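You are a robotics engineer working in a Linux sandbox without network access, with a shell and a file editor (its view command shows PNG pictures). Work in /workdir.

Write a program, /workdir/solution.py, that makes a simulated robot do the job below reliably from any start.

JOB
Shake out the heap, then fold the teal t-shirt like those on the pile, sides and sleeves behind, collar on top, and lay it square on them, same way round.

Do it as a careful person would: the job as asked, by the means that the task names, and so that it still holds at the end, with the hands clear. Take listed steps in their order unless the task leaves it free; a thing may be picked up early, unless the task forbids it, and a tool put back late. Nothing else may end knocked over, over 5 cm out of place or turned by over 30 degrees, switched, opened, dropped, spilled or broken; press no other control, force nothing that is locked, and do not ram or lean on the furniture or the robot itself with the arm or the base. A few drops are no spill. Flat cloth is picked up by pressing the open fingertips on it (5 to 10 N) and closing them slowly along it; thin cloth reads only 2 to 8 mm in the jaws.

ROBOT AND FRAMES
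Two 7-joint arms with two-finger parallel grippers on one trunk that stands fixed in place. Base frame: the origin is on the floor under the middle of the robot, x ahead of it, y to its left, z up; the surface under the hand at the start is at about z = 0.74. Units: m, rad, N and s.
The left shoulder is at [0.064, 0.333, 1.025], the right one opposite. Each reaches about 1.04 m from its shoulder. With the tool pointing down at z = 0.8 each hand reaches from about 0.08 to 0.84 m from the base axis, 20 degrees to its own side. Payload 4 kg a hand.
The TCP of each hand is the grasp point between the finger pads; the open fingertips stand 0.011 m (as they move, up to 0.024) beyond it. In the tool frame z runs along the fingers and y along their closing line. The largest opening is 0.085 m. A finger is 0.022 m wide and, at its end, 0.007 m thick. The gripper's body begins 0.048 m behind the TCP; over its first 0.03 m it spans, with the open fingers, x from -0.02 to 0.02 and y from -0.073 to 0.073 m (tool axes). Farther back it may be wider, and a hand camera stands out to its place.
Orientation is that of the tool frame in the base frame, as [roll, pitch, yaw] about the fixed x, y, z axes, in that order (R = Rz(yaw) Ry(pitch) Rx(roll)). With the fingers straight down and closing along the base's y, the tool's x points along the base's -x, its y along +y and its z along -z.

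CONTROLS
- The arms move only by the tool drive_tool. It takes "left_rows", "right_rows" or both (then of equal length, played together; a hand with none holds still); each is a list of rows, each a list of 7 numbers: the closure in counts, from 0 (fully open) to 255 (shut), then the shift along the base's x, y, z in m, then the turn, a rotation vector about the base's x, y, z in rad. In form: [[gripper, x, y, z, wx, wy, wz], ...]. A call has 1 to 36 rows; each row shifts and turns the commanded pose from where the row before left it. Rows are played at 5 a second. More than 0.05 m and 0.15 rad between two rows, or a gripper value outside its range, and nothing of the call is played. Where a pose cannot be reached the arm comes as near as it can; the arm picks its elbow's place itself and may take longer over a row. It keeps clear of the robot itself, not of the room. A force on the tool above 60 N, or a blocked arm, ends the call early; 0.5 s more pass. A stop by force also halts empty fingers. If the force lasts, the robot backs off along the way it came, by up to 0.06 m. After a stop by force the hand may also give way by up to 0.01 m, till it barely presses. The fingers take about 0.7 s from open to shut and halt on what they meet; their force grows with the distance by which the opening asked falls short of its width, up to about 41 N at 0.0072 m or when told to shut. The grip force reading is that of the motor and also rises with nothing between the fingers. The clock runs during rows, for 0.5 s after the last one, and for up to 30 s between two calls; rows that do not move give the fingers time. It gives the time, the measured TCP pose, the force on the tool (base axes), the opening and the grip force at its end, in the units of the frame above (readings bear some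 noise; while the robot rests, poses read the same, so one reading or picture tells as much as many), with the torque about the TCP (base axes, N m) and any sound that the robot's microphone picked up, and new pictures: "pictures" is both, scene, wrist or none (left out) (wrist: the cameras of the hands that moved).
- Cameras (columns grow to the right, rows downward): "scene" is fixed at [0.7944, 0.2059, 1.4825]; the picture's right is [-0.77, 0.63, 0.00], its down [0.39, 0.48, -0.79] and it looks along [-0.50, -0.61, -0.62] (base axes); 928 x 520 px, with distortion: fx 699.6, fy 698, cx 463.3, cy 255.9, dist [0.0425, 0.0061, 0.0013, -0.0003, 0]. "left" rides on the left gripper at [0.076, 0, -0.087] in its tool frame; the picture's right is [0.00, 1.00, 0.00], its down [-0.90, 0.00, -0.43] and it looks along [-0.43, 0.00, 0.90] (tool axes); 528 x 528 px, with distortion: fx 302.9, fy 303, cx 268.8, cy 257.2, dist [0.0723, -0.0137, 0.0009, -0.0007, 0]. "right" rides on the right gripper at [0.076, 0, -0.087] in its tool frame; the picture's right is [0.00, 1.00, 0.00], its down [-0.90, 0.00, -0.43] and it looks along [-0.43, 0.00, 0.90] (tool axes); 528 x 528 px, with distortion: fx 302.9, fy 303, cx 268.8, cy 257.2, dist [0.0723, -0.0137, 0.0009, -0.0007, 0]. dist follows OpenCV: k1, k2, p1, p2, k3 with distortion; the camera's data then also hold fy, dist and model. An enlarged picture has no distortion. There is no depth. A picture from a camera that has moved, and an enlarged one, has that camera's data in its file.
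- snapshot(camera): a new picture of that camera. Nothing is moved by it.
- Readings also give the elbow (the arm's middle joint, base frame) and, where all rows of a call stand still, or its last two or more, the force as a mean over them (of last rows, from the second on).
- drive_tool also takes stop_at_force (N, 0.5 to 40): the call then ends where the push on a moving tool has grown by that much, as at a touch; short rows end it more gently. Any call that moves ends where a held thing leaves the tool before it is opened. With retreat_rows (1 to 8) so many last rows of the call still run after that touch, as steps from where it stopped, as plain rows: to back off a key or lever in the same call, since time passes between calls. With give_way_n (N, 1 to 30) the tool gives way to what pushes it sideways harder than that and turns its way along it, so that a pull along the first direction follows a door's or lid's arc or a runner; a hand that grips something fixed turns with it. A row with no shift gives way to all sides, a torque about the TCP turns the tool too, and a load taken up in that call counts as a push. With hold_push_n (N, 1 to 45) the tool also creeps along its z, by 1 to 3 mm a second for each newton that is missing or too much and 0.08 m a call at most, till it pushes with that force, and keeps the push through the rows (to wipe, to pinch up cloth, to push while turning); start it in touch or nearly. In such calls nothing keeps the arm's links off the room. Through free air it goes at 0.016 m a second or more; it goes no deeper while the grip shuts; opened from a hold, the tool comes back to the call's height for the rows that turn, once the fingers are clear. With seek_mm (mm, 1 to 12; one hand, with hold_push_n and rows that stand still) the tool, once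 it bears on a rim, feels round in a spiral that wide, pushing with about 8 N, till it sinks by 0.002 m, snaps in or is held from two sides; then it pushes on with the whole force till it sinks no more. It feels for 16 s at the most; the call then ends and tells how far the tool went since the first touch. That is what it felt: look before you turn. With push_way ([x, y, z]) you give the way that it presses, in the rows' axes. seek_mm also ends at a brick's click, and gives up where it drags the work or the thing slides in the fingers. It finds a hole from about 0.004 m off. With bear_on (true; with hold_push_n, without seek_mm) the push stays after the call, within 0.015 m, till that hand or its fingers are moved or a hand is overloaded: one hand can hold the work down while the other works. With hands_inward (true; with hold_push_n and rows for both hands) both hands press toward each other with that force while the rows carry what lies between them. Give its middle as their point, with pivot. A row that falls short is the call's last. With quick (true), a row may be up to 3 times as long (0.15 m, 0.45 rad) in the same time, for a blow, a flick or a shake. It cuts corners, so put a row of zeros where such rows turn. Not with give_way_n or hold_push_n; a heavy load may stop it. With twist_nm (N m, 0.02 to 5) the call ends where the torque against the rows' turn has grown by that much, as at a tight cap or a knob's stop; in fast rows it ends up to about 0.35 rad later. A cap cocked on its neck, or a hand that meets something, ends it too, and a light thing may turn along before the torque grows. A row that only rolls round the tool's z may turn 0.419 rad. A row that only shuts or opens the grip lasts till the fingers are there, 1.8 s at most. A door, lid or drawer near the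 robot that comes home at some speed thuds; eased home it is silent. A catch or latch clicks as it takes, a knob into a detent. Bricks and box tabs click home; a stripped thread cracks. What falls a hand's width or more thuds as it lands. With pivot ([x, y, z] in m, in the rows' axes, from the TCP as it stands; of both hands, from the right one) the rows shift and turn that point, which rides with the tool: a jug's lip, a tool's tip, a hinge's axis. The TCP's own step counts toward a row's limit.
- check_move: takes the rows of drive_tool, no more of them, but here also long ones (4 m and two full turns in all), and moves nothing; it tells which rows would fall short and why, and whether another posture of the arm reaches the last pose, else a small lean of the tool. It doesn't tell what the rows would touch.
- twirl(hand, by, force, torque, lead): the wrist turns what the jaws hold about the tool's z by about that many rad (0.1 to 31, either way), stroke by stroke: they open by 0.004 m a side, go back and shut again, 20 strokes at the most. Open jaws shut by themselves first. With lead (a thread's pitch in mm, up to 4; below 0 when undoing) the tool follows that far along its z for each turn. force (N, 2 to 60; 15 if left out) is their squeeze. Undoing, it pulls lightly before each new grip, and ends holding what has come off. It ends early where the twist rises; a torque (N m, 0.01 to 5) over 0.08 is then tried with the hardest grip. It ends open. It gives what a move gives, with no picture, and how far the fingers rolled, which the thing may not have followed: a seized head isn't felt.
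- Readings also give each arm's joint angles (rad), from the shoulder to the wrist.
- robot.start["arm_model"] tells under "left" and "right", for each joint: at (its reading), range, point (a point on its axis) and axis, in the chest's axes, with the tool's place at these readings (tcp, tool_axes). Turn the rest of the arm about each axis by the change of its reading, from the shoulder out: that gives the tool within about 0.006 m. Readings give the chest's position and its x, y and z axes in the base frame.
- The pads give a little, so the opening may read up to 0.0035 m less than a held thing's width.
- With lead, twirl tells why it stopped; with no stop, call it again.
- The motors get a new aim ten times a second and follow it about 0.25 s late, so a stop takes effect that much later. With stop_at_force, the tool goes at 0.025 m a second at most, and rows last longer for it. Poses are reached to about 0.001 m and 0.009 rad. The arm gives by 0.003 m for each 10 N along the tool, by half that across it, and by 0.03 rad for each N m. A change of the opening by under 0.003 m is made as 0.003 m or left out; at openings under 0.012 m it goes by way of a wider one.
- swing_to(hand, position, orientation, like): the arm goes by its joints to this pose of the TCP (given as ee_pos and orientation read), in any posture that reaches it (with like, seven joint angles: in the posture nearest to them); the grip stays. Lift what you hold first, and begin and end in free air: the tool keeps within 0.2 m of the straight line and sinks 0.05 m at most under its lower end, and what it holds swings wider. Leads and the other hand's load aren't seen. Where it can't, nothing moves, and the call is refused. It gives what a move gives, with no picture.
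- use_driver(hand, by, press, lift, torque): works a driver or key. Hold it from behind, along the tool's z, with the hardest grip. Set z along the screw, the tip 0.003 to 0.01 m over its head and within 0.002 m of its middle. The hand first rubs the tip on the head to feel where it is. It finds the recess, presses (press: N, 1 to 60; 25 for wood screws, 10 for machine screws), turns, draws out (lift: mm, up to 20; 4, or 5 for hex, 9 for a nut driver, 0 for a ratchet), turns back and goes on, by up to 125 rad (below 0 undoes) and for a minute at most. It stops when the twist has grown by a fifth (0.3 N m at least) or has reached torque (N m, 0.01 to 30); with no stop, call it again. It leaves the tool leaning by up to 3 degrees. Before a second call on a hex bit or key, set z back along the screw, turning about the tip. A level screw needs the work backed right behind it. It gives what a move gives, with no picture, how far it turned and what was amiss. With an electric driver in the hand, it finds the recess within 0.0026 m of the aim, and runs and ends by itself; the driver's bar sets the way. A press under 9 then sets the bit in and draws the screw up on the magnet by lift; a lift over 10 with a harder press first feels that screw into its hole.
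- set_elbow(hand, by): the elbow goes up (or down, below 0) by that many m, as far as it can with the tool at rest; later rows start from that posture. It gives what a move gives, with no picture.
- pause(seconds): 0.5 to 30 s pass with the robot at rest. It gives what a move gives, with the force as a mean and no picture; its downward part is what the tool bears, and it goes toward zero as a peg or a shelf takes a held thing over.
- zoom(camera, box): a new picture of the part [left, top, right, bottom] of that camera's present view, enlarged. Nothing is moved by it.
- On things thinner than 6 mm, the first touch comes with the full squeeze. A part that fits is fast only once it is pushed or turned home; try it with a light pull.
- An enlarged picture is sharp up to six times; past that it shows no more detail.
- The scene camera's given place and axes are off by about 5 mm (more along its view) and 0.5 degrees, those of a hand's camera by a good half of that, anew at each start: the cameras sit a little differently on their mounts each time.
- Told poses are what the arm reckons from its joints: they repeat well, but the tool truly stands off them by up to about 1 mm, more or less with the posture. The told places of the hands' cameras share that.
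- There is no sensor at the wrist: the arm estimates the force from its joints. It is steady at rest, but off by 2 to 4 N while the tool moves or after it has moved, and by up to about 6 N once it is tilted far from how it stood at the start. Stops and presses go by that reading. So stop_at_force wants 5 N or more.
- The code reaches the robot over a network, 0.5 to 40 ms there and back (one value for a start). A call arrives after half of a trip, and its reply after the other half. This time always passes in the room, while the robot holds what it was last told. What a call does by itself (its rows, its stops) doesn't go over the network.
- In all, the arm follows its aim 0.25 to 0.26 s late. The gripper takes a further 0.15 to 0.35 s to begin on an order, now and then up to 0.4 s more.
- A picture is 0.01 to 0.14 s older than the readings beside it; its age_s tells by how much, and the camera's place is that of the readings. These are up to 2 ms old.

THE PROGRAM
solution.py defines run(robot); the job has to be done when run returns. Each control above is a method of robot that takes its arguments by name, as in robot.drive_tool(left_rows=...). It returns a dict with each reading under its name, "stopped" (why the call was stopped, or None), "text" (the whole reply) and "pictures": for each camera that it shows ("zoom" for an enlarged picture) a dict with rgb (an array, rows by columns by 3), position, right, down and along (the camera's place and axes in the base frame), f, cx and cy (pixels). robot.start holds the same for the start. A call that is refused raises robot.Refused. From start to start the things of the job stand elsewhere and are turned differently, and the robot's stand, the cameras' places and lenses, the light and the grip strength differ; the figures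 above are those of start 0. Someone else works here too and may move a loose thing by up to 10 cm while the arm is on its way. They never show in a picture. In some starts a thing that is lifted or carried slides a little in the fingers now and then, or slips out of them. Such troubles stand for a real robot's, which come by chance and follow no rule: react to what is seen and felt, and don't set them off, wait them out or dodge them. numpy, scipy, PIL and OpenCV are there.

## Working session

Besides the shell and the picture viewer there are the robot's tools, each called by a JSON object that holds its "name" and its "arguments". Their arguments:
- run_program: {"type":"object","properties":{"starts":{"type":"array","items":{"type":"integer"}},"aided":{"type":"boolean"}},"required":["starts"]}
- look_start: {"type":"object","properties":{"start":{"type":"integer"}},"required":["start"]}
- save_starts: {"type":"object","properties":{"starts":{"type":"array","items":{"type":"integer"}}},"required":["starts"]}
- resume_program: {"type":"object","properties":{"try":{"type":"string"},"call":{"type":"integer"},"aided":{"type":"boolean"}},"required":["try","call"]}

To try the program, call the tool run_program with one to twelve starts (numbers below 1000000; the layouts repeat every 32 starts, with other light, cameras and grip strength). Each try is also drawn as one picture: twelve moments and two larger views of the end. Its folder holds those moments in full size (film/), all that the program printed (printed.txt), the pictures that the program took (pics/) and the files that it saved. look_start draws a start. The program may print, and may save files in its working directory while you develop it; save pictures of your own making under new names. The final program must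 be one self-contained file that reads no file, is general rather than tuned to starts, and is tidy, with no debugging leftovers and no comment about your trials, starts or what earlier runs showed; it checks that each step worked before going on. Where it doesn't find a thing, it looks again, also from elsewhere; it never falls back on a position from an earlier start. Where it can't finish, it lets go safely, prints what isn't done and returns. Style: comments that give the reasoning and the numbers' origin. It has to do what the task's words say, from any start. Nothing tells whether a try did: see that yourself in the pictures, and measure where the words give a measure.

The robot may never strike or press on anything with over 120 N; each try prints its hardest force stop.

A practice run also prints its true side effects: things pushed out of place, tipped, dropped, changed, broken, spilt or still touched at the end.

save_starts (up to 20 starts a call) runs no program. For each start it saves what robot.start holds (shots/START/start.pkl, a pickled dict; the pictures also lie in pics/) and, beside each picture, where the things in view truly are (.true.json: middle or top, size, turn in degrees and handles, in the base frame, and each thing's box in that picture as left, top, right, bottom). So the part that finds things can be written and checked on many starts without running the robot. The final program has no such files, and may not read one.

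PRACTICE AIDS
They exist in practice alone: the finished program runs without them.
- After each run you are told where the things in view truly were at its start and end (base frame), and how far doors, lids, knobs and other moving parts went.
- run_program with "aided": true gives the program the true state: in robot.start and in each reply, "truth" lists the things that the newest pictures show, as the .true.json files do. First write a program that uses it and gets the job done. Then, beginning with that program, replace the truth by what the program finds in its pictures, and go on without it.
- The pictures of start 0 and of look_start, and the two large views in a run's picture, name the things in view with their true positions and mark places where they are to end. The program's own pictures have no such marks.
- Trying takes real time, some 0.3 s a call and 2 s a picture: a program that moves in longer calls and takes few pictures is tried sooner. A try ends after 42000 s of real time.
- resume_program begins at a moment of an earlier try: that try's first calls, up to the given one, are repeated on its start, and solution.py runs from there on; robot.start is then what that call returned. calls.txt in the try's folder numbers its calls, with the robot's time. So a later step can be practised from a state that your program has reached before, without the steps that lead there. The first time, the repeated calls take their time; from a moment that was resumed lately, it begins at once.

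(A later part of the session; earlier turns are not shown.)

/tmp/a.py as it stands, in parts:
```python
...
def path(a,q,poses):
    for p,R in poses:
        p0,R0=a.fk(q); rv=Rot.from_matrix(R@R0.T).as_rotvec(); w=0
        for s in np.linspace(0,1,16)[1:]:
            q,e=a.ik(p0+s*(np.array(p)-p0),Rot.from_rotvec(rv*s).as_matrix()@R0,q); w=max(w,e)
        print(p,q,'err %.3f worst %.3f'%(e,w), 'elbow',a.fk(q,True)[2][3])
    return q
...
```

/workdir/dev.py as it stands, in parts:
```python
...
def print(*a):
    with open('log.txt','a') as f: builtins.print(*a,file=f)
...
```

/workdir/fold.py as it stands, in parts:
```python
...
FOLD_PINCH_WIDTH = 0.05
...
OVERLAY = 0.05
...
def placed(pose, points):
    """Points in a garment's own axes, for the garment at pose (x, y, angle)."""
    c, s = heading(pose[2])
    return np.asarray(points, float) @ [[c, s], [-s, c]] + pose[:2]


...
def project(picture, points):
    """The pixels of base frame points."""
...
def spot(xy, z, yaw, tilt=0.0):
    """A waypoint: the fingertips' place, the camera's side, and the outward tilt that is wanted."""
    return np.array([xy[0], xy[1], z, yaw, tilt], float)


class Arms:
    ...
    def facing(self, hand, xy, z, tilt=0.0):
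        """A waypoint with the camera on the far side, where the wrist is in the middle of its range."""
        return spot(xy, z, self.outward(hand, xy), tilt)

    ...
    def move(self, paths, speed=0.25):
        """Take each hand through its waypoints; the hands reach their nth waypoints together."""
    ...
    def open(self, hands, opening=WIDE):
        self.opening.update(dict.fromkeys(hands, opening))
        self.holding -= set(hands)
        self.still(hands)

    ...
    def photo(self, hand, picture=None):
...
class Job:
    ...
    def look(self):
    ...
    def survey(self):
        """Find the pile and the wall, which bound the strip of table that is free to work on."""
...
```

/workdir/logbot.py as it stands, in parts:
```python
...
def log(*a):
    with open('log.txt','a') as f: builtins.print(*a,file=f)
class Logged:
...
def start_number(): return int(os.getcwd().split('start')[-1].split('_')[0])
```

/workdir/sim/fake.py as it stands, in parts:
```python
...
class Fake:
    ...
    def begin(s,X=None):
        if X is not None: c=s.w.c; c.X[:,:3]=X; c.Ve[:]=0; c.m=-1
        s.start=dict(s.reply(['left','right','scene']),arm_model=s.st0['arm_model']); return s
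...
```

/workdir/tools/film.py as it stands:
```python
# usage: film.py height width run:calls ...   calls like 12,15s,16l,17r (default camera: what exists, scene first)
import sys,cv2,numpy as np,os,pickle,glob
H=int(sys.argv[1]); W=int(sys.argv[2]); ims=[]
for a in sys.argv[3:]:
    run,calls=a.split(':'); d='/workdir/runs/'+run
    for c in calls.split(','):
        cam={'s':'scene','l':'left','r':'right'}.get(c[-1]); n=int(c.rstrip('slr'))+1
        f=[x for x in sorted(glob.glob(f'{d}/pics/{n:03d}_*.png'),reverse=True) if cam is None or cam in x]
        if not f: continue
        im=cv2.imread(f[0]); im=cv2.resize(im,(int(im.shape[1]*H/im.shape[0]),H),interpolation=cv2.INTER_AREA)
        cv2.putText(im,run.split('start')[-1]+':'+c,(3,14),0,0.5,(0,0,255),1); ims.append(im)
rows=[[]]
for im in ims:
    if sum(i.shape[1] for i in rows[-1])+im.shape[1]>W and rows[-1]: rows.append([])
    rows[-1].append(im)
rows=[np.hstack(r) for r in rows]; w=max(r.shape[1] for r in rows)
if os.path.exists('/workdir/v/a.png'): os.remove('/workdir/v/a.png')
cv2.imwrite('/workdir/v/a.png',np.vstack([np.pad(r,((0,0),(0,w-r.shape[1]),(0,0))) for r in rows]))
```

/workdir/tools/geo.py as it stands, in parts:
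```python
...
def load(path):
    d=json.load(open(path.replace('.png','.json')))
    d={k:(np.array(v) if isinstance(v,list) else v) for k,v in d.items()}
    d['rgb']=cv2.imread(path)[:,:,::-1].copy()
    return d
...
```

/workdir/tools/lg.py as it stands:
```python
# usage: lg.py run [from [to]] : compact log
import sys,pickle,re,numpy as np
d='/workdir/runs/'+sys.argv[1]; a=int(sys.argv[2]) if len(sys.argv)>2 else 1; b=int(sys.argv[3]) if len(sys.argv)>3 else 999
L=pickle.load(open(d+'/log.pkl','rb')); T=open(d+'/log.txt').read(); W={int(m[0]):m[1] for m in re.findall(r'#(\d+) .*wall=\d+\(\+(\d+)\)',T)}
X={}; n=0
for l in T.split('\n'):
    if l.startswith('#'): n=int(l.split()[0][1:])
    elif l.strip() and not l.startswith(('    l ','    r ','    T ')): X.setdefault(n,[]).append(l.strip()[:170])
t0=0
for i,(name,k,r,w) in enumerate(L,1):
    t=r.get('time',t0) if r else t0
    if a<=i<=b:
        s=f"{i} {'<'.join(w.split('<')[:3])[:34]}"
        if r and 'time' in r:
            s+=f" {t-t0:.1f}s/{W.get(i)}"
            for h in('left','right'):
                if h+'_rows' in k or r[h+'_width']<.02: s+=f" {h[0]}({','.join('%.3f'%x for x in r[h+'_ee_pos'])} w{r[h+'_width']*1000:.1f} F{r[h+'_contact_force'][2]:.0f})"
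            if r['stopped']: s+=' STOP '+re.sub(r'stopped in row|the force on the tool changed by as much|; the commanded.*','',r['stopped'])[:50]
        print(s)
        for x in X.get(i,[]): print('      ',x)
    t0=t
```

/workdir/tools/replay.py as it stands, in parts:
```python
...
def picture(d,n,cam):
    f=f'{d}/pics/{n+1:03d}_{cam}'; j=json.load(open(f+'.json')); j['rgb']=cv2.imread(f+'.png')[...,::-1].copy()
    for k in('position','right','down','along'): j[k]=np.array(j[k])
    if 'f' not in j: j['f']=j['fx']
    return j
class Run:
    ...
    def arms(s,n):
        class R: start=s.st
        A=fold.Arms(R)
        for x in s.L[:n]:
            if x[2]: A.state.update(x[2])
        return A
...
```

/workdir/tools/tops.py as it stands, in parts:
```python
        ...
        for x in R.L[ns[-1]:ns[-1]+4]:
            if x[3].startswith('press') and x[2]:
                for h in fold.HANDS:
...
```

```bash
cd /workdir; cat > devrun.py <<'E'
"""development only: run fold.py with logging and inspection pictures"""
import sys; sys.path.insert(0,'/workdir')
import numpy as np, traceback, shutil
import fold, logbot
from logbot import log
fold.print=log
def zoom(job,xyz,half=.26):
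    pic=job.arms.robot.start['pictures']['scene']; P=np.array(xyz)+half*np.array([[1,1,0],[1,-1,0],[-1,1,0],[-1,-1,0]])*.8
    u,v=fold.project(pic,P); H,W=pic['rgb'].shape[:2]
    box=[int(max(u.min(),0)),int(max(v.min(),0)),int(min(u.max(),W)),int(min(v.max(),H))]
    if box[2]-box[0]>30 and box[3]-box[1]>30:
        try: job.arms.robot.zoom(camera='scene',box=box)
        except job.arms.robot.Refused: pass
def inspect(job):
    a=job.arms; p=job.pile; m=fold.placed(p,(.06,0)); zoom(job,[*m,.8])
    a.move({'left':[fold.spot(m+[-.03,0],1.08,0,15)],'right':[a.facing('right',m+[0,-.42],.98,0)]},.4); a.photo('left')
    a.move({'right':[fold.spot(m+[0,-.33],.92,-90,0)]},.4); a.photo('right')
    a.move({'left':[fold.spot(m+[.27,0],.97,0,0)]},.4); a.photo('left')
    a.move({'left':[fold.spot(m+[0.05,.3],1.0,90,0)]},.4); a.photo('left')
def run(robot,limit,**const):
    shutil.copy('/workdir/fold.py','fold_used.txt'); log('variant',const)
    for k,v in const.items(): assert hasattr(fold,k); setattr(fold,k,v)
    R=logbot.Logged(robot,limit); job=fold.Job(R)
    try:
        job.run(); R.limit+=600; inspect(job)
    except (Exception,logbot.Abort): log(traceback.format_exc()); print('failed')
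E
cat > solution.py <<'E'
import sys; sys.path.insert(0,'/workdir')
import devrun, logbot
V={0:(.05,.05),1:(.07,.05),2:(.05,.015),10:(.07,.05),11:(.05,.05),16:(.07,.015),18:(.05,.03),19:(.07,.03),20:(.05,.05),27:(.07,.05),29:(.05,.03),31:(.07,.03)}
def run(robot):
    v=V[logbot.start_number()%32]
    devrun.run(robot,11000,FOLD_PINCH_WIDTH=v[0],OVERLAY=v[1])
E
cat > /tmp/t.py <<'E'
import sys; sys.path[:0]=['/workdir/sim','/workdir']
from fake import *
import fold,devrun,logbot,dry
os.chdir('/tmp')
for n in (0,1,10,31):
    f=Fake(n,False,'/tmp'); f.begin(); f.zoom=lambda **k:print(k)
    j=fold.Job(f); j.survey(); j.look(); devrun.inspect(j); print(n,f.warn)
E
timeout 300 python /tmp/t.py; cp fold.py v/fold_013.py
```

```text
{'camera': 'scene', 'box': [384, 390, 928, 520]}
0 []
{'camera': 'scene', 'box': [0, 230, 401, 520]}
1 []
{'camera': 'scene', 'box': [554, 402, 928, 520]}
10 ['call 15: left joint step =0.46']
31 ['call 15: left joint step =0.49']
```

{"name": "run_program", "arguments": {"starts": [0,1,2,10,11,16,18,19,20,27,29,31], "aided": true}}

```text
start 0: the program ran to its end; ended at 204 s after 89 calls; force stops 0; side effects: shop tee is still touched; picture: runs/013_start0/film.png
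truly, at the start (base frame, m): teal t-shirt middle [0.63, -0.384, 0.786], its own corners (two of the hem, then the upper outer ends) [[0.527, -0.354, 0.742], [0.561, -0.368, 0.741], [0.539, -0.436, 0.77], [0.537, -0.422, 0.744]], the middle of its top edge [0.69, -0.398, 0.819], 13% lying open; folded teal t-shirt middle [0.44, 0.113, 0.775], turned -101.0 degrees; folded teal t-shirt middle [0.454, 0.104, 0.755], turned -103.0 degrees; stock board middle [0.448, 0.108, 0.743], turned -102.0 degrees
truly, at the end (base frame, m): teal t-shirt middle [0.763, -0.322, 0.805], its own corners (two of the hem, then the upper outer ends) [[0.872, -0.366, 0.868], [0.648, -0.25, 0.784], [0.557, -0.161, 0.741], [0.773, -0.398, 0.743]], the middle of its top edge [0.738, -0.177, 0.742], 20% lying open; folded teal t-shirt middle [0.454, 0.104, 0.755], turned -103.0 degrees; stock board middle [0.448, 0.108, 0.743], turned -102.0 degrees; folded teal t-shirt middle [0.44, 0.113, 0.775], turned -101.0 degrees
failed

start 1: the program ran to its end; ended at 205 s after 88 calls; force stops 0; side effects: shop tee is still touched; picture: runs/013_start1/film.png
truly, at the start (base frame, m): teal t-shirt middle [0.611, -0.505, 0.786], its own corners (two of the hem, then the upper outer ends) [[0.504, -0.505, 0.742], [0.541, -0.509, 0.741], [0.539, -0.58, 0.77], [0.533, -0.567, 0.744]], the middle of its top edge [0.674, -0.501, 0.818], 13% lying open; folded teal t-shirt middle [0.444, 0.057, 0.775], turned -89.0 degrees; folded teal t-shirt middle [0.462, 0.05, 0.755], turned -92.0 degrees; stock board middle [0.452, 0.053, 0.743], turned -90.0 degrees
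truly, at the end (base frame, m): teal t-shirt middle [0.827, -0.454, 0.835], its own corners (two of the hem, then the upper outer ends) [[0.833, -0.464, 0.851], [0.786, -0.449, 0.776], [0.693, -0.327, 0.755], [0.756, -0.464, 0.769]], the middle of its top edge [0.745, -0.406, 0.774], 13% lying open
failed

start 2: the program ran to its end; ended at 202 s after 87 calls; force stops 0; side effects: shop tee is still touched; picture: runs/013_start2/film.png
truly, at the start (base frame, m): teal t-shirt middle [0.628, -0.351, 0.786], its own corners (two of the hem, then the upper outer ends) [[0.546, -0.282, 0.742], [0.572, -0.308, 0.741], [0.524, -0.361, 0.77], [0.529, -0.348, 0.744]], the middle of its top edge [0.678, -0.389, 0.819], 12% lying open; folded teal t-shirt middle [0.487, 0.161, 0.775], turned -79.0 degrees; folded teal t-shirt middle [0.503, 0.164, 0.755], turned -81.0 degrees; stock board middle [0.496, 0.159, 0.743], turned -80.0 degrees
truly, at the end (base frame, m): teal t-shirt middle [0.787, -0.301, 0.817], its own corners (two of the hem, then the upper outer ends) [[0.723, -0.365, 0.77], [0.835, -0.385, 0.928], [0.724, -0.244, 0.796], [0.709, -0.096, 0.741]], the middle of its top edge [0.557, -0.279, 0.751], 21% lying open; folded teal t-shirt middle [0.503, 0.164, 0.755], turned -81.0 degrees; stock board middle [0.496, 0.159, 0.743], turned -80.0 degrees; folded teal t-shirt middle [0.487, 0.161, 0.775], turned -79.0 degrees
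failed

start 10: the program ran to its end; ended at 207 s after 99 calls; force stops 0; side effects: none; picture: runs/013_start10/film.png
truly, at the start (base frame, m): teal t-shirt middle [0.691, -0.271, 0.786], its own corners (two of the hem, then the upper outer ends) [[0.609, -0.2, 0.742], [0.634, -0.227, 0.741], [0.586, -0.279, 0.77], [0.591, -0.266, 0.744]], the middle of its top edge [0.74, -0.309, 0.819], 12% lying open
truly, at the end (base frame, m): teal t-shirt middle [0.53, 0.3, 0.798], its own corners (two of the hem, then the upper outer ends) [[0.669, 0.35, 0.797], [0.645, 0.271, 0.787], [0.593, 0.373, 0.794], [0.588, 0.278, 0.786]], the middle of its top edge [0.705, 0.293, 0.787], 27% lying open; yellow towel middle [0.711, 0.631, 0.762], its own corners [[0.763, 0.743, 0.747], [0.667, 0.73, 0.741], [0.65, 0.673, 0.749], [0.789, 0.539, 0.741]], 20% lying open; folded teal t-shirt middle [0.544, 0.301, 0.775], turned -92.0 degrees; folded teal t-shirt middle [0.561, 0.291, 0.755], turned -94.0 degrees; stock board middle [0.552, 0.297, 0.743], turned -93.0 degrees

start 11: the program ran to its end; ended at 202 s after 94 calls; force stops 0; side effects: shop tee is still touched; picture: runs/013_start11/film.png
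truly, at the start (base frame, m): teal t-shirt middle [0.636, -0.307, 0.786], its own corners (two of the hem, then the upper outer ends) [[0.529, -0.297, 0.742], [0.565, -0.305, 0.741], [0.556, -0.375, 0.77], [0.552, -0.362, 0.744]], the middle of its top edge [0.698, -0.31, 0.819], 12% lying open; folded teal t-shirt middle [0.423, 0.196, 0.775], turned -84.0 degrees; folded teal t-shirt middle [0.44, 0.196, 0.755], turned -86.0 degrees; stock board middle [0.432, 0.193, 0.743], turned -85.0 degrees
truly, at the end (base frame, m): teal t-shirt middle [0.498, -0.131, 0.754], its own corners (two of the hem, then the upper outer ends) [[0.25, 0.167, 0.784], [0.628, 0.158, 0.748], [0.863, -0.18, 0.741], [0.257, -0.363, 0.768]], the middle of its top edge [0.556, -0.408, 0.742], 81% lying open; folded teal t-shirt middle [0.441, 0.198, 0.755], turned -86.0 degrees; folded teal t-shirt middle [0.424, 0.198, 0.775], turned -83.0 degrees; stock board middle [0.433, 0.194, 0.743], turned -85.0 degrees; yellow towel middle [0.611, 0.631, 0.762], its own corners [[0.663, 0.742, 0.747], [0.567, 0.73, 0.741], [0.55, 0.673, 0.749], [0.689, 0.539, 0.741]], 20% lying open
failed

start 16: the program ran to its end; ended at 203 s after 93 calls; force stops 0; side effects: shop tee is still touched; picture: runs/013_start16/film.png
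truly, at the start (base frame, m): teal t-shirt middle [0.654, -0.273, 0.786], its own corners (two of the hem, then the upper outer ends) [[0.565, -0.213, 0.742], [0.593, -0.237, 0.741], [0.551, -0.294, 0.77], [0.554, -0.281, 0.744]], the middle of its top edge [0.707, -0.306, 0.818], 12% lying open; folded teal t-shirt middle [0.495, 0.184, 0.775], turned -97.0 degrees; folded teal t-shirt middle [0.51, 0.171, 0.755], turned -100.0 degrees; stock board middle [0.502, 0.179, 0.743], turned -98.0 degrees
truly, at the end (base frame, m): teal t-shirt middle [0.713, -0.227, 0.805], its own corners (two of the hem, then the upper outer ends) [[0.656, -0.299, 0.771], [0.907, -0.314, 1.019], [0.629, -0.124, 0.801], [0.503, -0.106, 0.741]], the middle of its top edge [0.591, -0.059, 0.751], 22% lying open; folded teal t-shirt middle [0.494, 0.185, 0.775], turned -97.0 degrees; folded teal t-shirt middle [0.51, 0.171, 0.755], turned -100.0 degrees; stock board middle [0.502, 0.179, 0.743], turned -98.0 degrees
failed

start 18: the simulator could not run this start; take another

start 19: the program ran to its end; ended at 220 s after 103 calls; force stops 0; side effects: shop tee is still touched; picture: runs/013_start19/film.png
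truly, at the start (base frame, m): teal t-shirt middle [0.559, -0.269, 0.786], its own corners (two of the hem, then the upper outer ends) [[0.452, -0.255, 0.742], [0.488, -0.264, 0.741], [0.477, -0.334, 0.77], [0.473, -0.321, 0.744]], the middle of its top edge [0.621, -0.274, 0.818], 12% lying open; folded teal t-shirt middle [0.445, 0.224, 0.775], turned -96.0 degrees; folded teal t-shirt middle [0.46, 0.21, 0.755], turned -99.0 degrees; stock board middle [0.452, 0.219, 0.743], turned -98.0 degrees
truly, at the end (base frame, m): teal t-shirt middle [0.686, -0.201, 0.764], its own corners (two of the hem, then the upper outer ends) [[0.574, -0.162, 0.742], [0.566, -0.107, 0.744], [0.667, -0.208, 0.75], [0.858, -0.313, 0.745]], the middle of its top edge [0.759, -0.375, 0.752], 21% lying open; folded teal t-shirt middle [0.46, 0.21, 0.755], turned -99.0 degrees; stock board middle [0.452, 0.219, 0.743], turned -98.0 degrees; folded teal t-shirt middle [0.445, 0.224, 0.775], turned -96.0 degrees
failed

start 20: the program ran to its end; ended at 203 s after 95 calls; force stops 0; side effects: shop tee is still touched; picture: runs/013_start20/film.png
truly, at the start (base frame, m): teal t-shirt middle [0.619, -0.295, 0.786], its own corners (two of the hem, then the upper outer ends) [[0.546, -0.216, 0.742], [0.568, -0.245, 0.741], [0.515, -0.292, 0.77], [0.521, -0.279, 0.744]], the middle of its top edge [0.664, -0.338, 0.818], 13% lying open; folded teal t-shirt middle [0.52, 0.2, 0.775], turned -98.0 degrees; folded teal t-shirt middle [0.535, 0.188, 0.755], turned -100.0 degrees; stock board middle [0.527, 0.195, 0.743], turned -99.0 degrees
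truly, at the end (base frame, m): teal t-shirt middle [0.777, -0.024, 0.766], its own corners (two of the hem, then the upper outer ends) [[0.71, -0.029, 0.75], [0.57, -0.151, 0.752], [0.664, -0.083, 0.75], [0.864, 0.106, 0.759]], the middle of its top edge [0.856, 0.071, 0.741], 21% lying open; folded teal t-shirt middle [0.535, 0.188, 0.755], turned -100.0 degrees; stock board middle [0.527, 0.195, 0.743], turned -99.0 degrees; folded teal t-shirt middle [0.52, 0.2, 0.775], turned -98.0 degrees
failed

start 27: the program ran to its end; ended at 215 s after 96 calls; force stops 0; side effects: shop tee is still touched; picture: runs/013_start27/film.png
truly, at the start (base frame, m): teal t-shirt middle [0.626, -0.295, 0.786], its own corners (two of the hem, then the upper outer ends) [[0.518, -0.289, 0.742], [0.555, -0.295, 0.741], [0.548, -0.366, 0.77], [0.543, -0.352, 0.744]], the middle of its top edge [0.688, -0.296, 0.818], 13% lying open; folded teal t-shirt middle [0.407, 0.275, 0.775], turned -89.0 degrees; folded teal t-shirt middle [0.425, 0.268, 0.755], turned -92.0 degrees; stock board middle [0.416, 0.271, 0.743], turned -91.0 degrees
truly, at the end (base frame, m): teal t-shirt middle [0.713, -0.111, 0.799], its own corners (two of the hem, then the upper outer ends) [[0.866, -0.255, 0.746], [0.885, -0.279, 1.051], [0.687, -0.061, 0.741], [0.535, -0.057, 0.741]], the middle of its top edge [0.555, 0.09, 0.747], 25% lying open; folded teal t-shirt middle [0.425, 0.268, 0.755], turned -92.0 degrees; stock board middle [0.416, 0.271, 0.743], turned -91.0 degrees; folded teal t-shirt middle [0.407, 0.275, 0.775], turned -89.0 degrees
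failed

start 29: the program ran to its end; ended at 210 s after 90 calls; force stops 0; side effects: shop tee is still touched; picture: runs/013_start29/film.png
truly, at the start (base frame, m): teal t-shirt middle [0.636, -0.277, 0.786], its own corners (two of the hem, then the upper outer ends) [[0.529, -0.275, 0.742], [0.566, -0.28, 0.741], [0.562, -0.351, 0.77], [0.557, -0.337, 0.744]], the middle of its top edge [0.699, -0.276, 0.818], 13% lying open; folded teal t-shirt middle [0.495, 0.226, 0.775], turned -89.0 degrees; folded teal t-shirt middle [0.513, 0.22, 0.755], turned -92.0 degrees; stock board middle [0.503, 0.222, 0.743], turned -90.0 degrees
truly, at the end (base frame, m): teal t-shirt middle [0.494, -0.1, 0.757], its own corners (two of the hem, then the upper outer ends) [[0.648, 0.081, 0.774], [0.595, -0.274, 0.742], [0.398, -0.286, 0.741], [0.646, 0.049, 0.743]], the middle of its top edge [0.643, -0.215, 0.745], 43% lying open; folded teal t-shirt middle [0.513, 0.22, 0.755], turned -92.0 degrees; folded teal t-shirt middle [0.495, 0.227, 0.775], turned -89.0 degrees; stock board middle [0.503, 0.222, 0.743], turned -90.0 degrees
failed

start 31: the program ran to its end; ended at 208 s after 99 calls; force stops 0; side effects: shop tee is still touched; picture: runs/013_start31/film.png
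truly, at the start (base frame, m): teal t-shirt middle [0.569, -0.274, 0.786], its own corners (two of the hem, then the upper outer ends) [[0.469, -0.236, 0.742], [0.501, -0.253, 0.741], [0.474, -0.318, 0.77], [0.474, -0.304, 0.744]], the middle of its top edge [0.629, -0.293, 0.818], 12% lying open; folded teal t-shirt middle [0.435, 0.303, 0.775], turned -96.0 degrees; folded teal t-shirt middle [0.45, 0.289, 0.755], turned -98.0 degrees; stock board middle [0.442, 0.298, 0.743], turned -97.0 degrees
truly, at the end (base frame, m): teal t-shirt middle [0.838, 0.11, 0.916], its own corners (two of the hem, then the upper outer ends) [[0.743, 0.059, 0.742], [0.609, -0.019, 0.741], [0.872, 0.182, 0.8], [0.873, 0.125, 1.042]], the middle of its top edge [0.875, 0.194, 1.174], 16% lying open; folded teal t-shirt middle [0.45, 0.289, 0.755], turned -98.0 degrees; stock board middle [0.442, 0.298, 0.743], turned -97.0 degrees; folded teal t-shirt middle [0.435, 0.303, 0.775], turned -96.0 degrees
failed
```

```bash
cd /workdir; for d in runs/013_*; do echo "== $d"; awk '/^#/{n=$1} !/^#/ && !/^    [lrT] / && !/^  File|^    [a-z]/ {print n, substr($0,1,170)}' $d/log.txt | grep -v "^#[0-9]* *$" | head -24; done
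```

```text
== runs/013_start0
 variant {'FOLD_PINCH_WIDTH': 0.05, 'OVERLAY': 0.05}
#5 shirt at [  0.114  -0.846 -85.   ], outline 0.00, body 0.00, print []
#19 tip 0.321 behind
#31 tip 0.211 behind
#42 tip 0.206 behind
#53 tip 0.302 behind
#65 tip 0.181 behind
#66 setback: no corner of the shirt was caught
#75 shirt at [   1.094    0.594 -180.   ], outline 0.00, body 0.00, print []
#89 tip 0.408 behind
#89 Traceback (most recent call last):
#89     ~~~~~~~^^
#89     ~~~~~~~~~~~~~~^^
#89     ~~~~~~~~~~~~~~^^^^^^^^^^
#89     ~~~~~~~~~~^^^^^^^
#89            ~~~~~~~~~~^^^^^^^^^^^^^^^^^^^^^^^^^^^^^^^^^^^^^^^^^^^^^^^^^^^^^^^^^^^^^^
#89            ~~~~~~~~~^^^^^^^^^^^^^^^^^^^^^^^^^^^^^^^^^^^^^^^^^^^^^^^^^^^^^^^^^^^^^^^^^^^^^^^^^^
#89                                  ^^^^^^^^^^^^^^^^^^^^^^^^
#89 logbot.Abort: wall time
== runs/013_start1
 variant {'FOLD_PINCH_WIDTH': 0.07, 'OVERLAY': 0.05}
#5 shirt at [ 1.034 -0.846 30.   ], outline 0.00, body 0.00, print []
#19 tip 0.183 behind
#30 tip 0.281 behind
#41 tip 0.252 behind
#52 tip 0.322 behind
#64 tip 0.208 behind
#65 setback: no corner of the shirt was caught
#74 shirt at [   0.859   -0.339 -110.894], outline 0.35, body 0.39, print []
#88 tip 0.245 behind
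#88 Traceback (most recent call last):
#88     ~~~~~~~^^
#88     ~~~~~~~~~~~~~~^^
#88     ~~~~~~~~~~~~~~^^^^^^^^^^
#88     ~~~~~~~~~~^^^^^^^
#88            ~~~~~~~~~~^^^^^^^^^^^^^^^^^^^^^^^^^^^^^^^^^^^^^^^^^^^^^^^^^^^^^^^^^^^^^^
#88            ~~~~~~~~~^^^^^^^^^^^^^^^^^^^^^^^^^^^^^^^^^^^^^^^^^^^^^^^^^^^^^^^^^^^^^^^^^^^^^^^^^^
#88                                  ^^^^^^^^^^^^^^^^^^^^^^^^
#88 logbot.Abort: wall time
== runs/013_start10
 variant {'FOLD_PINCH_WIDTH': 0.07, 'OVERLAY': 0.05}
#5 shirt at [ 1.054 -0.826 30.   ], outline 0.00, body 0.00, print []
#19 tip 0.301 behind
#30 tip 0.372 behind
#39 sleeve fits [[0.57, 1.0], [0.0, -1.0]]
#57 halved at [  0.547  -0.087 -73.675], outline 0.32, hem 1.00, print [[ 0.545 -0.094]]
#57 shirt at [  0.546  -0.086 -75.099], outline 0.37, body 0.98, print [[ 0.545 -0.094]]
#57 face up True, near sleeve 0.86, near True, far True
#74 halved at [  0.504   0.047 -22.099], outline 0.67, hem 0.00, print [[0.502 0.036]]
== runs/013_start11
 variant {'FOLD_PINCH_WIDTH': 0.05, 'OVERLAY': 0.05}
#5 shirt at [ 0.114 -0.826 -5.   ], outline 0.00, body 0.00, print []
#19 tip 0.272 behind
#30 tip 0.263 behind
#41 tip 0.272 behind
#52 tip 0.304 behind
#63 tip 0.354 behind
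#72 sleeve fits [[0.63, 1.0], [0.27, -1.0]]
#90 shirt at [  0.509  -0.161 -75.66 ], outline 0.47, body 0.98, print []
#90 face up False, near sleeve 0.99, near True, far True
#94 Traceback (most recent call last):
#94     ~~~~~~~^^
#94     ~~~~~~~~~~^^^^^^^
#94     ~~~~~~~~~~~~~~~^^^^^^^^^^^^^^^^^^^^^^^^^^^^^^^^^^^^^^^^^^^^^^^^^^^^^^^^
#94     ~~~~~~~~~^^^^^^^^^
#94     ~~~~~~~~~~^^^^^^^^^^^^^^^^^^^^^^^^^^^^^^^^^^^^^^^^^^^^^^^^^^^^^^^^^^^^^^^^
#94            ~~~~~~~~~^^^^^^^^^^^^^^^^^^^^^^^^^^^^^^^^^^^^^^^^^^^^^^^^^^^^^^^^^^^^^^^^^^^^^^^^^^
#94                                  ^^^^^^^^^^^^^^^^^^^^^^^^
#94 logbot.Abort: wall time
== runs/013_start16
 variant {'FOLD_PINCH_WIDTH': 0.07, 'OVERLAY': 0.015}
#5 shirt at [  1.094  -0.766 155.   ], outline 0.00, body 0.00, print []
#19 tip 0.318 behind
#30 tip 0.289 behind
#42 tip 0.272 behind
#53 tip 0.426 behind
#62 sleeve fits [[0.53, 1.0], [0.0, -1.0]]
#81 shirt at [ 0.607 -0.136 -2.096], outline 0.48, body 1.00, print []
#93 Traceback (most recent call last):
#93     ~~~~~~~^^
#93     ~~~~~~~~~~~~~~^^
#93        ~~~~~~~~~~^^^^^^^^^^^^^^^
#93     ~~~~~~~~~~~~~~~~~^^^^^^^^^^^^^^^^^^^^
#93                             ~~~~~~~~~~^^^^^^
#93                             ~~~~~~~~~^^^^^^^^^^^^^^^^^^^^^^^^^
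#93                                  ^^^^^^^^^^^^^^^^^^^^^^^^
#93 logbot.Abort: wall time
== runs/013_start18
 variant {'FOLD_PINCH_WIDTH': 0.05, 'OVERLAY': 0.03}
#5 shirt at [ 1.054 -0.826 25.   ], outline 0.00, body 0.00, print []
#19 tip 0.310 behind
#30 tip 0.402 behind
#39 sleeve fits [[0.41, 1.0], [0.0, -1.0]]
#57 halved at [  0.538  -0.29  143.726], outline 0.24, hem 0.79, print [[ 0.523 -0.297]]
#57 shirt at [  0.516  -0.26  -75.531], outline 0.52, body 0.99, print [[ 0.523 -0.297]]
#57 face up True, near sleeve 0.98, near False, far True
#74 halved at [  0.447  -0.142 -13.843], outline 0.48, hem 0.00, print [[ 0.462 -0.144]]
== runs/013_start19
 variant {'FOLD_PINCH_WIDTH': 0.07, 'OVERLAY': 0.03}
#5 shirt at [   1.034   -0.846 -115.   ], outline 0.00, body 0.00, print []
#19 tip 0.321 behind
#30 tip 0.318 behind
#41 tip 0.300 behind
#52 tip 0.396 behind
#61 sleeve fits [[0.0, 1.0], [0.0, -1.0]]
#80 tip 0.222 behind
#81 setback: no corner of the shirt was caught
#90 shirt at [  0.925  -0.175 140.196], outline 0.15, body 0.49, print []
#103 Traceback (most recent call last):
#103     ~~~~~~~^^
#103     ~~~~~~~~~~^^
#103     ~~~~~~~~~~~~~~~~~^^^^^^^^^^^^^^^^^^^^^^^^^^^^^^^^^^^^^^^^^^^^^^^
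#103            ~~~~~~~~~~^^^^^^^^^^^^^^^^^^^^^^^^^^^^^^^^^^^^^^
#103     ~~~~~~~~~~~~~~~^^^^^^^^^^^^^^^^^^^^^^^^^^^^^^^^^^^^^^^^^^^^^^^^^^^^^^^^
#103            ~~~~~~~~~~^^^^^^^^^^^^^^^^^^^^^
#103            ~~~~~~~~~~^^^^^^^^^^^^^^^^^^^^^^^^^^^^^^^^^^^^^^^^^^^^^^^^^^^^^^^^^^^^^^
#103            ~~~~~~~~~^^^^^^^^^^^^^^^^^^^^^^^^^^^^^^^^^^^^^^^^^^^^^^^^^^^^^^^^^^^^^^^^^^^^^^^^^^
#103                                  ^^^^^^^^^^^^^^^^^^^^^^^^
#103 logbot.Abort: wall time
== runs/013_start2
 variant {'FOLD_PINCH_WIDTH': 0.05, 'OVERLAY': 0.015}
#5 shirt at [ 1.064 -0.826 30.   ], outline 0.00, body 0.00, print []
#19 tip 0.282 behind
#30 tip 0.221 behind
#41 tip 0.254 behind
#52 tip 0.329 behind
#63 tip 0.259 behind
#64 setback: no corner of the shirt was caught
#73 shirt at [  0.926  -0.232 -96.38 ], outline 0.27, body 0.32, print []
#87 tip 0.344 behind
#87 Traceback (most recent call last):
#87     ~~~~~~~^^
#87     ~~~~~~~~~~~~~~^^
#87     ~~~~~~~~~~~~~~^^^^^^^^^^
#87     ~~~~~~~~~~^^^^^^^
#87            ~~~~~~~~~~^^^^^^^^^^^^^^^^^^^^^^^^^^^^^^^^^^^^^^^^^^^^^^^^^^^^^^^^^^^^^^
#87            ~~~~~~~~~^^^^^^^^^^^^^^^^^^^^^^^^^^^^^^^^^^^^^^^^^^^^^^^^^^^^^^^^^^^^^^^^^^^^^^^^^^
#87                                  ^^^^^^^^^^^^^^^^^^^^^^^^
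#87 logbot.Abort: wall time
== runs/013_start20
 variant {'FOLD_PINCH_WIDTH': 0.05, 'OVERLAY': 0.05}
#5 shirt at [  1.084  -0.786 155.   ], outline 0.00, body 0.00, print []
#19 tip 0.277 behind
#26 setback: the tip lies too close to the hand that holds the shirt
#35 shirt at [ 1.084 -0.766 45.   ], outline 0.00, body 0.00, print []
#61 tip 0.316 behind
#72 tip 0.284 behind
#83 tip 0.243 behind
#94 tip 0.343 behind
#95 Traceback (most recent call last):
#95     ~~~~~~~^^
#95     ~~~~~~~~~~~~~~^^
#95        ~~~~~~~~~~^^^^^^^^^^^^^^^
#95     ~~~~~~~~~^^^^^^^^^^^^^^^^^^^^^^^^^^^^^^^
#95                holder: [arms.facing(holder, (arms.at[holder][:2] + top) / 2, 1.15, 20)]})
#95                ^^^^^^^^^^^^^^^^^^^^^^^^^^^^^^^^^^^^^^^^^^^^^^^^^^^^^^^^^^^^^^^^^^^^^^^^^^
#95               ~~~~~~~~~~^^^^^^^^^^^^^^^^^^^^^^^^^
#95            ~~~~~~~~~^^^^^^^^^^^^^^^^^^^^^^^^^^^^^^^^^^^^^^^^^^^^^^^^^^^^^^^^^^^^^^^^^^^^^^^^^^
#95                                  ^^^^^^^^^^^^^^^^^^^^^^^^
#95 logbot.Abort: wall time
== runs/013_start27
 variant {'FOLD_PINCH_WIDTH': 0.07, 'OVERLAY': 0.05}
#5 shirt at [ 0.104 -0.826 35.   ], outline 0.00, body 0.00, print []
#19 tip 0.328 behind
#30 tip 0.247 behind
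#41 tip 0.293 behind
#52 tip 0.292 behind
#64 tip 0.189 behind
#65 setback: no corner of the shirt was caught
#74 shirt at [  0.814  -0.826 120.   ], outline 0.00, body 0.00, print []
#96 Traceback (most recent call last):
#96     ~~~~~~~^^
#96     ~~~~~~~~~~~~~~^^
#96        ~~~~~~~~~~^^^^^^^^^^^^^^^
#96     ~~~~~~~~~~~~~~~~~^^^^^^^^^^^^^^^^^^^^
#96            ~~~~~~~~~~^^^^^^^^^^^^^^^^^^^^^^^^^^^^^^^^^^^^^^
#96     ~~~~~~~~~~~~~~~^^^^^^^^^^^^^^^^^^^^^^^^^^^^^^^^^^^^^^^^^^^^^^^^^^^^^^^^
#96     ~~~~~~~~~~^^^^^^^^^^^^^^^^^^^^^^^^^^^^^^^^^^^^^^^^^^^^^^^^^^^^^^^^^^^^^^^^^^^^^^^^^^^^^^^^^^^^^^^^^^^^^^^^
#96            ~~~~~~~~~^^^^^^^^^^^^^^^^^^^^^^^^^^^^^^^^^^^^^^^^^^^^^^^^^^^^^^^^^^^^^^^^^^^^^^^^^^
#96                                  ^^^^^^^^^^^^^^^^^^^^^^^^
#96 logbot.Abort: wall time
== runs/013_start29
 variant {'FOLD_PINCH_WIDTH': 0.05, 'OVERLAY': 0.03}
#5 shirt at [ 0.104 -0.826 25.   ], outline 0.00, body 0.00, print []
#19 tip 0.307 behind
#30 tip 0.266 behind
#42 tip 0.352 behind
#51 sleeve fits [[0.63, 1.0], [0.25, -1.0]]
#70 halved at [  0.531  -0.166 -74.998], outline 0.38, hem 1.00, print [[ 0.52  -0.206]]
#70 shirt at [  0.533  -0.165 -75.334], outline 0.39, body 0.95, print [[ 0.52  -0.206]]
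#70 face up True, near sleeve 0.50, near False, far True
#87 halved at [  0.449  -0.058 -15.261], outline 0.41, hem 0.00, print [[ 0.463 -0.076]]
#90 Traceback (most recent call last):
#90     ~~~~~~~^^
#90     ~~~~~~~~~~~~~~~~~~~^^^^^^^^^^^^
#90     ~~~~~~~~~~^^^^^^^^^^^^^^^^^^^^^^^^^^^^^^^^^^^^^^^^^^^^^^^^^^^^^^^^^^^^^^^^^^^^^^^^^^^^^^^^^^^^^^^^^^^^^^^^^^
#90                FOLD_PINCH_WIDTH)
#90                ^^^^^^^^^^^^^^^^^
#90     ~~~~~~~~~~~~~~~^^^^^^^^^^^^^^^^^^^^^^^^^^^^^^^^^^^^^^^^^^^^^^^^^^^^^^^^
#90     ~~~~~~~~~^^^^^^^^^
#90     ~~~~~~~~~~^^^^^^^^^^^^^^^^^^^^^^^^^^^^^^^^^^^^^^^^^^^^^^^^^^^^^^^^^^^^^^^^
#90            ~~~~~~~~~^^^^^^^^^^^^^^^^^^^^^^^^^^^^^^^^^^^^^^^^^^^^^^^^^^^^^^^^^^^^^^^^^^^^^^^^^^
#90                                  ^^^^^^^^^^^^^^^^^^^^^^^^
#90 logbot.Abort: wall time
== runs/013_start31
 variant {'FOLD_PINCH_WIDTH': 0.07, 'OVERLAY': 0.03}
#5 shirt at [ 0.104 -0.836 -5.   ], outline 0.00, body 0.00, print []
#19 tip 0.309 behind
#31 tip 0.246 behind
#42 tip 0.210 behind
#53 tip 0.326 behind
#64 tip 0.295 behind
#65 setback: no corner of the shirt was caught
#74 shirt at [ 0.804 -0.826 75.   ], outline 0.00, body 0.00, print []
#88 tip 0.308 behind
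#99 tip 0.313 behind
#99 Traceback (most recent call last):
#99     ~~~~~~~^^
#99     ~~~~~~~~~~~~~~^^
#99     ~~~~~~~~~~~~~~^^^^^^^^^^
#99     ~~~~~~~~~~^^^^^^^
#99            ~~~~~~~~~~^^^^^^^^^^^^^^^^^^^^^^^^^^^^^^^^^^^^^^^^^^^^^^^^^^^^^^^^^^^^^^
#99            ~~~~~~~~~^^^^^^^^^^^^^^^^^^^^^^^^^^^^^^^^^^^^^^^^^^^^^^^^^^^^^^^^^^^^^^^^^^^^^^^^^^
#99                                  ^^^^^^^^^^^^^^^^^^^^^^^^
#99 logbot.Abort: wall time
```

View /workdir/runs/013_start10/film.png

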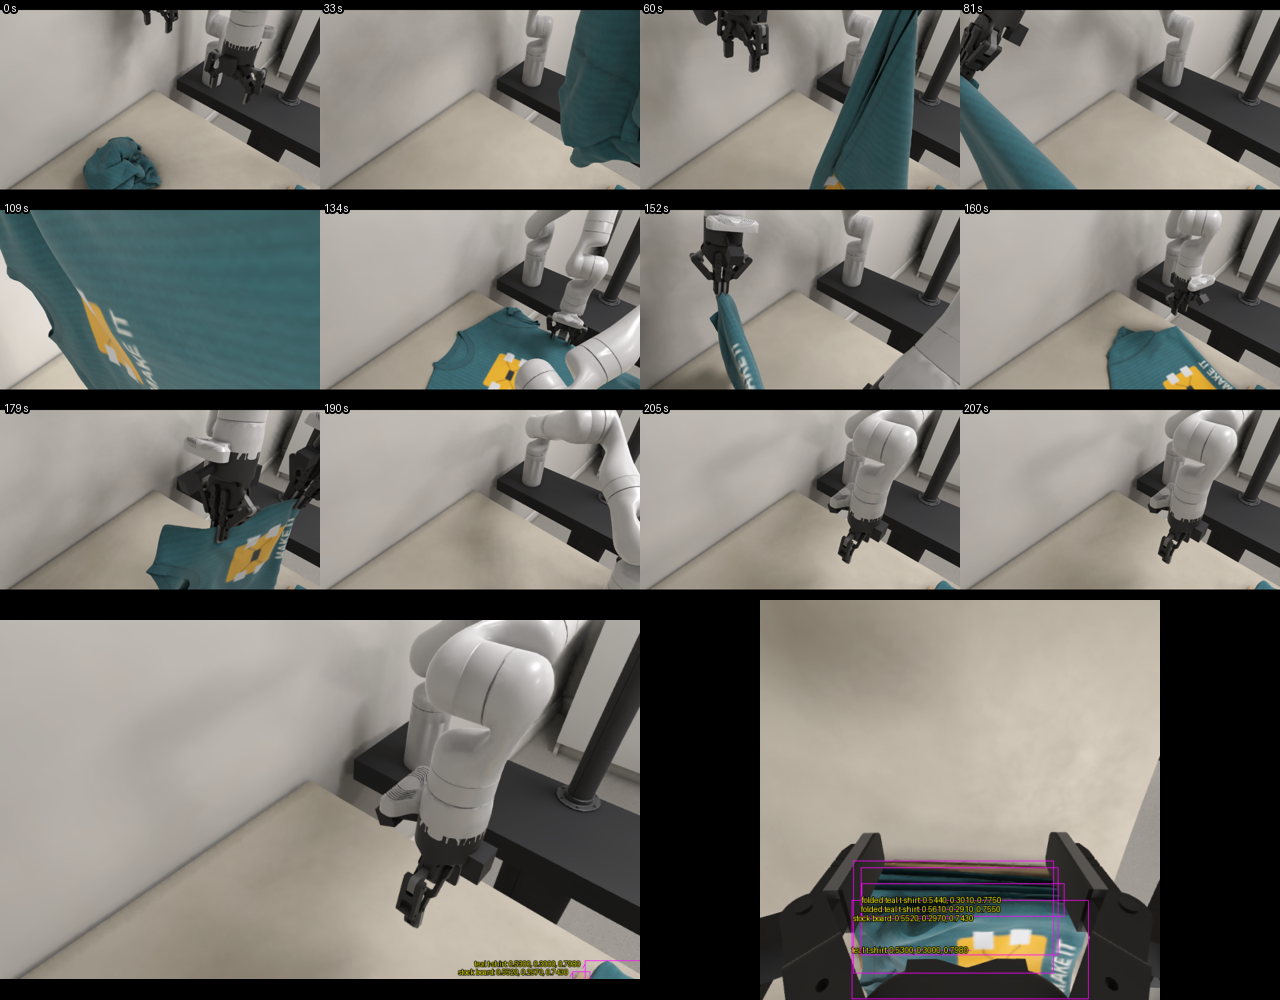

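```bash
cd /workdir/tools; python lg.py 013_start10 52 99; python film.py 440 1320 013_start10:73l,90l,93l,95r,97l,99l; ls ../runs/013_start10/pics | tail -12
```

```text
52 move<release<lay_flat 1.0s/21 l(0.307,0.248,0.912 w35.2 F-0) r(0.307,-0.259,0.912 w34.7 F-1)
53 move<look 2.0s/8 l(0.499,0.301,1.061 w85.1 F-0) r(0.528,-0.140,1.061 w85.1 F0)
54 swing<look 2.1s/8
55 swing<look 2.4s/9
56 photo<take_photos<look
57 photo<take_photos<look
       halved at [  0.547  -0.087 -73.675], outline 0.32, hem 1.00, print [[ 0.545 -0.094]]
       shirt at [  0.546  -0.086 -75.099], outline 0.37, body 0.98, print [[ 0.545 -0.094]]
       face up True, near sleeve 0.86, near True, far True
58 swing<fold_across<step 4.0s/14
59 move<pinch<pinch 2.8s/38 l(0.707,0.066,0.768 w50.4 F-1) r(0.305,-0.041,0.769 w49.9 F0)
60 still<pinch<pinch 1.4s/79 l(0.708,0.066,0.763 w51.2 F10) r(0.306,-0.040,0.763 w50.9 F10)
61 still<pinch<pinch 2.9s/205 l(0.709,0.064,0.767 w13.1 F9) r(0.306,-0.039,0.767 w12.8 F10)
62 shut<pinch<pinch 6.2s/466 l(0.709,0.064,0.767 w4.8 F8) r(0.306,-0.039,0.767 w3.5 F7)
63 move<carry<fold_across 2.4s/159 l(0.842,0.098,1.134 w4.5 F-0) r(0.475,-0.073,1.145 w3.5 F-2)
64 move<carry<fold_across 3.2s/144 l(0.867,0.101,1.181 w4.0 F-0) r(0.731,-0.295,1.186 w3.5 F0)
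65 move<carry<fold_across 1.7s/73 l(0.867,0.102,1.121 w4.0 F-2) r(0.733,-0.295,1.126 w3.5 F-0)
66 move<carry<fold_across 2.6s/115 l(0.680,0.178,0.956 w4.0 F-2) r(0.538,-0.214,0.955 w3.5 F-0)
67 move<carry<fold_across 2.7s/147 l(0.479,0.257,0.825 w4.5 F0) r(0.338,-0.134,0.783 w3.5 F-0)
68 still<open<release 2.1s/118 l(0.479,0.257,0.825 w35.2 F0) r(0.337,-0.134,0.782 w35.5 F-1)
69 move<release<fold_across 1.2s/51 l(0.480,0.257,0.927 w35.5 F0) r(0.338,-0.134,0.882 w35.5 F1)
70 move<look 1.5s/5 l(0.498,0.301,1.075 w85.1 F0) r(0.527,-0.141,1.032 w85.1 F1)
71 swing<look 2.1s/5
72 swing<look 2.7s/7
73 photo<take_photos<look
74 photo<take_photos<look
       halved at [  0.504   0.047 -22.099], outline 0.67, hem 0.00, print [[0.502 0.036]]
75 move<pinch<pinch 3.4s/72 l(0.368,-0.046,0.766 w70.1 F-0) r(0.552,-0.120,0.766 w70.4 F0)
76 still<pinch<pinch 1.3s/125 l(0.368,-0.047,0.760 w72.0 F9) r(0.552,-0.120,0.760 w71.5 F9)
77 still<pinch<pinch 3.3s/273 l(0.369,-0.048,0.769 w13.1 F9) r(0.554,-0.118,0.768 w15.2 F8)
78 shut<pinch<pinch 2.1s/204 l(0.369,-0.048,0.769 w7.2 F7) r(0.553,-0.119,0.769 w7.7 F8)
79 move<follow<fold_onto_pile 2.6s/180 l(0.452,0.081,1.129 w6.7 F-2) r(0.635,0.004,1.128 w7.2 F0)
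80 move<follow<fold_onto_pile 2.9s/167 l(0.383,0.237,1.300 w6.7 F-4) r(0.576,0.220,1.293 w7.2 F0)
81 fold_onto_pile<step 1.1s/55 l(0.383,0.237,1.300 w6.7 F-4) r(0.575,0.221,1.292 w7.2 F0)
82 move<follow<fold_onto_pile 2.7s/173 l(0.384,0.485,1.047 w6.7 F-1) r(0.577,0.469,1.039 w7.2 F2)
83 move<follow<fold_onto_pile 2.3s/213 l(0.387,0.197,0.832 w6.7 F0) r(0.583,0.194,0.830 w7.2 F1)
84 still<open<release 2.0s/141 l(0.387,0.199,0.832 w34.7 F-1) r(0.582,0.194,0.829 w35.2 F0)
85 move<release<fold_onto_pile 1.1s/67 l(0.386,0.198,0.932 w34.7 F-2) r(0.582,0.192,0.931 w35.2 F1)
86 move<look 2.3s/31 l(0.498,0.299,1.082 w85.1 F-1) r(0.528,-0.139,1.082 w85.1 F0)
87 swing<look 2.1s/5
88 swing<look 3.0s/11
89 photo<take_photos<look
90 photo<take_photos<look
91 
92 move 1.6s/6 l(0.502,0.298,1.102 w85.1 F0) r(0.538,-0.122,1.003 w85.1 F1)
93 photo
94 move 2.5s/9 r(0.538,-0.032,0.941 w85.1 F-1)
95 photo
96 move 2.0s/8 l(0.802,0.299,0.991 w85.1 F-1)
97 photo
98 move 2.1s/7 l(0.588,0.599,1.022 w85.1 F-0)
99 photo
097_scene.json
097_scene.png
098_right.json
098_right.png
099_scene.json
099_scene.png
100_left.json
100_left.png
101_scene.json
101_scene.png
102_left.json
102_left.png
```

View /workdir/v/a.png

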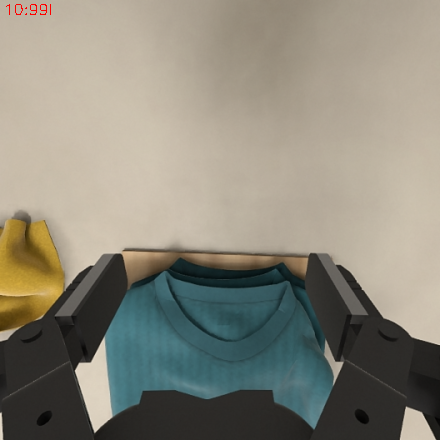

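```bash
cd /workdir/runs/013_start10; cat pics/102_left.json | head -c 900; echo; ls pics/*.png | xargs -n1 basename | tr '\n' ' '; head -20 calls.txt | cut -c1-150; tail -3 calls.txt | cut -c1-150; ls
```

```text
{"position": [0.5888, 0.6752, 1.1097], "right": [1.0, -0.0016, 0.0004], "down": [-0.0016, -0.9028, 0.4302], "along": [-0.0003, -0.4302, -0.9028], "f": 302.9, "cx": 268.8, "cy": 257.2, "fy": 303.0, "dist": [0.0723, -0.0137, 0.0009, -0.0007, 0], "model": "radial", "age_s": 0.051}
000_left.png 000_right.png 000_scene.png 001_scene.png 006_left.png 007_right.png 008_scene.png 009_right.png 010_scene.png 011_scene.png 012_scene.png 013_scene.png 014_scene.png 015_scene.png 016_scene.png 017_left.png 018_scene.png 019_scene.png 020_scene.png 021_scene.png 022_scene.png 023_scene.png 024_scene.png 025_scene.png 026_scene.png 027_scene.png 028_right.png 029_scene.png 030_scene.png 031_scene.png 032_scene.png 033_scene.png 034_scene.png 035_scene.png 036_scene.png 037_scene.png 038_scene.png 039_scene.png 040_scene.png 041_right.png 042_right.png 043_scene.png 044_scene.png 045_scene.png 046_scene.png 047_scene.png 048_scene.png 049_scene.png 050_scene.png 051_scene.png 052_scene.png 053_scene.png 054_scene.png 055_scene.png 058_left.png 059_right.png 062_scene.png 063_scene.png 064_scene.png 065_scene.png 066_scene.png 067_scene.png 068_scene.png 069_scene.png 070_scene.png 071_scene.png 072_scene.png 073_scene.png 076_left.png 077_right.png 078_scene.png 079_scene.png 080_scene.png 081_scene.png 082_scene.png 083_scene.png 085_scene.png 086_scene.png 087_scene.png 088_scene.png 089_scene.png 092_left.png 093_right.png 094_zoom.png 095_scene.png 096_left.png 097_scene.png 098_right.png 099_scene.png 100_left.png 101_scene.png 102_left.png 1 2.5 s drive_tool
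2 11.9 s swing_to
3 21.0 s swing_to
4 21.0 s snapshot
5 21.1 s snapshot
6 23.3 s drive_tool
7 23.4 s snapshot
8 25.1 s drive_tool
9 28.4 s drive_tool
10 30.6 s drive_tool
11 32.6 s drive_tool
12 34.6 s drive_tool
13 37.0 s drive_tool
14 40.1 s drive_tool
15 40.1 s snapshot
16 43.0 s drive_tool
17 44.4 s drive_tool
18 46.3 s drive_tool
19 48.1 s drive_tool
20 50.6 s drive_tool
97 204.8 s snapshot
98 206.8 s drive_tool
99 206.9 s snapshot
calls.txt
film
film.png
fold_used.txt
log.pkl
log.txt
pics
printed.txt
solution.py
```

```bash
cd /workdir/tools; cat > pf.py <<'E'
import glob,pickle,functools
@functools.lru_cache(None)
def index(d):
    L=pickle.load(open(d+'/log.pkl','rb')); I={}
    for cam in('left','right','scene','zoom'):
        F=[f[:-4] for f in sorted(glob.glob(f'{d}/pics/*_{cam}.png')) if '/000_' not in f]
        N=[i for i,(n,k,r,w) in enumerate(L,1) if r and((n=='snapshot' and k['camera']==cam) or(n=='zoom' and cam=='zoom') or(n=='drive_tool' and((cam=='scene' and k.get('pictures')in('scene','both')) or(cam in('left','right') and k.get('pictures')in('wrist','both') and cam+'_rows' in k))))]
        I.update({(n,cam):f for n,f in zip(N,F)})
    return I
E
python - <<'E'
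import re
s=open('film.py').read()
s=s.replace("import sys,cv2,numpy as np,os,pickle,glob","import sys,cv2,numpy as np,os,pickle,glob\nfrom pf import index")
s=s.replace("""cam={'s':'scene','l':'left','r':'right'}.get(c[-1]); n=int(c.rstrip('slr'))+1
        f=[x for x in sorted(glob.glob(f'{d}/pics/{n:03d}_*.png'),reverse=True) if cam is None or cam in x]""","""cam={'s':'scene','l':'left','r':'right'}.get(c[-1]); n=int(c.rstrip('slr'))
        f=[index(d)[n,x]+'.png' for x in ([cam] if cam else('scene','left','right','zoom')) if (n,x) in index(d)]""")
open('film.py','w').write(s)
s=open('replay.py').read()
s=s.replace("f=f'{d}/pics/{n+1:03d}_{cam}';","f=index(d)[n,cam];").replace("import fold\n","import fold\nfrom pf import index\n")
open('replay.py','w').write(s)
s=open('tops.py').read()
s=s.replace("x[3].startswith('press')","x[3].startswith('still<pinch')")
open('tops.py','w').write(s)
E
python film.py 440 1320 013_start10:73,89,93,95,97,99
```

```text
(no output)
```

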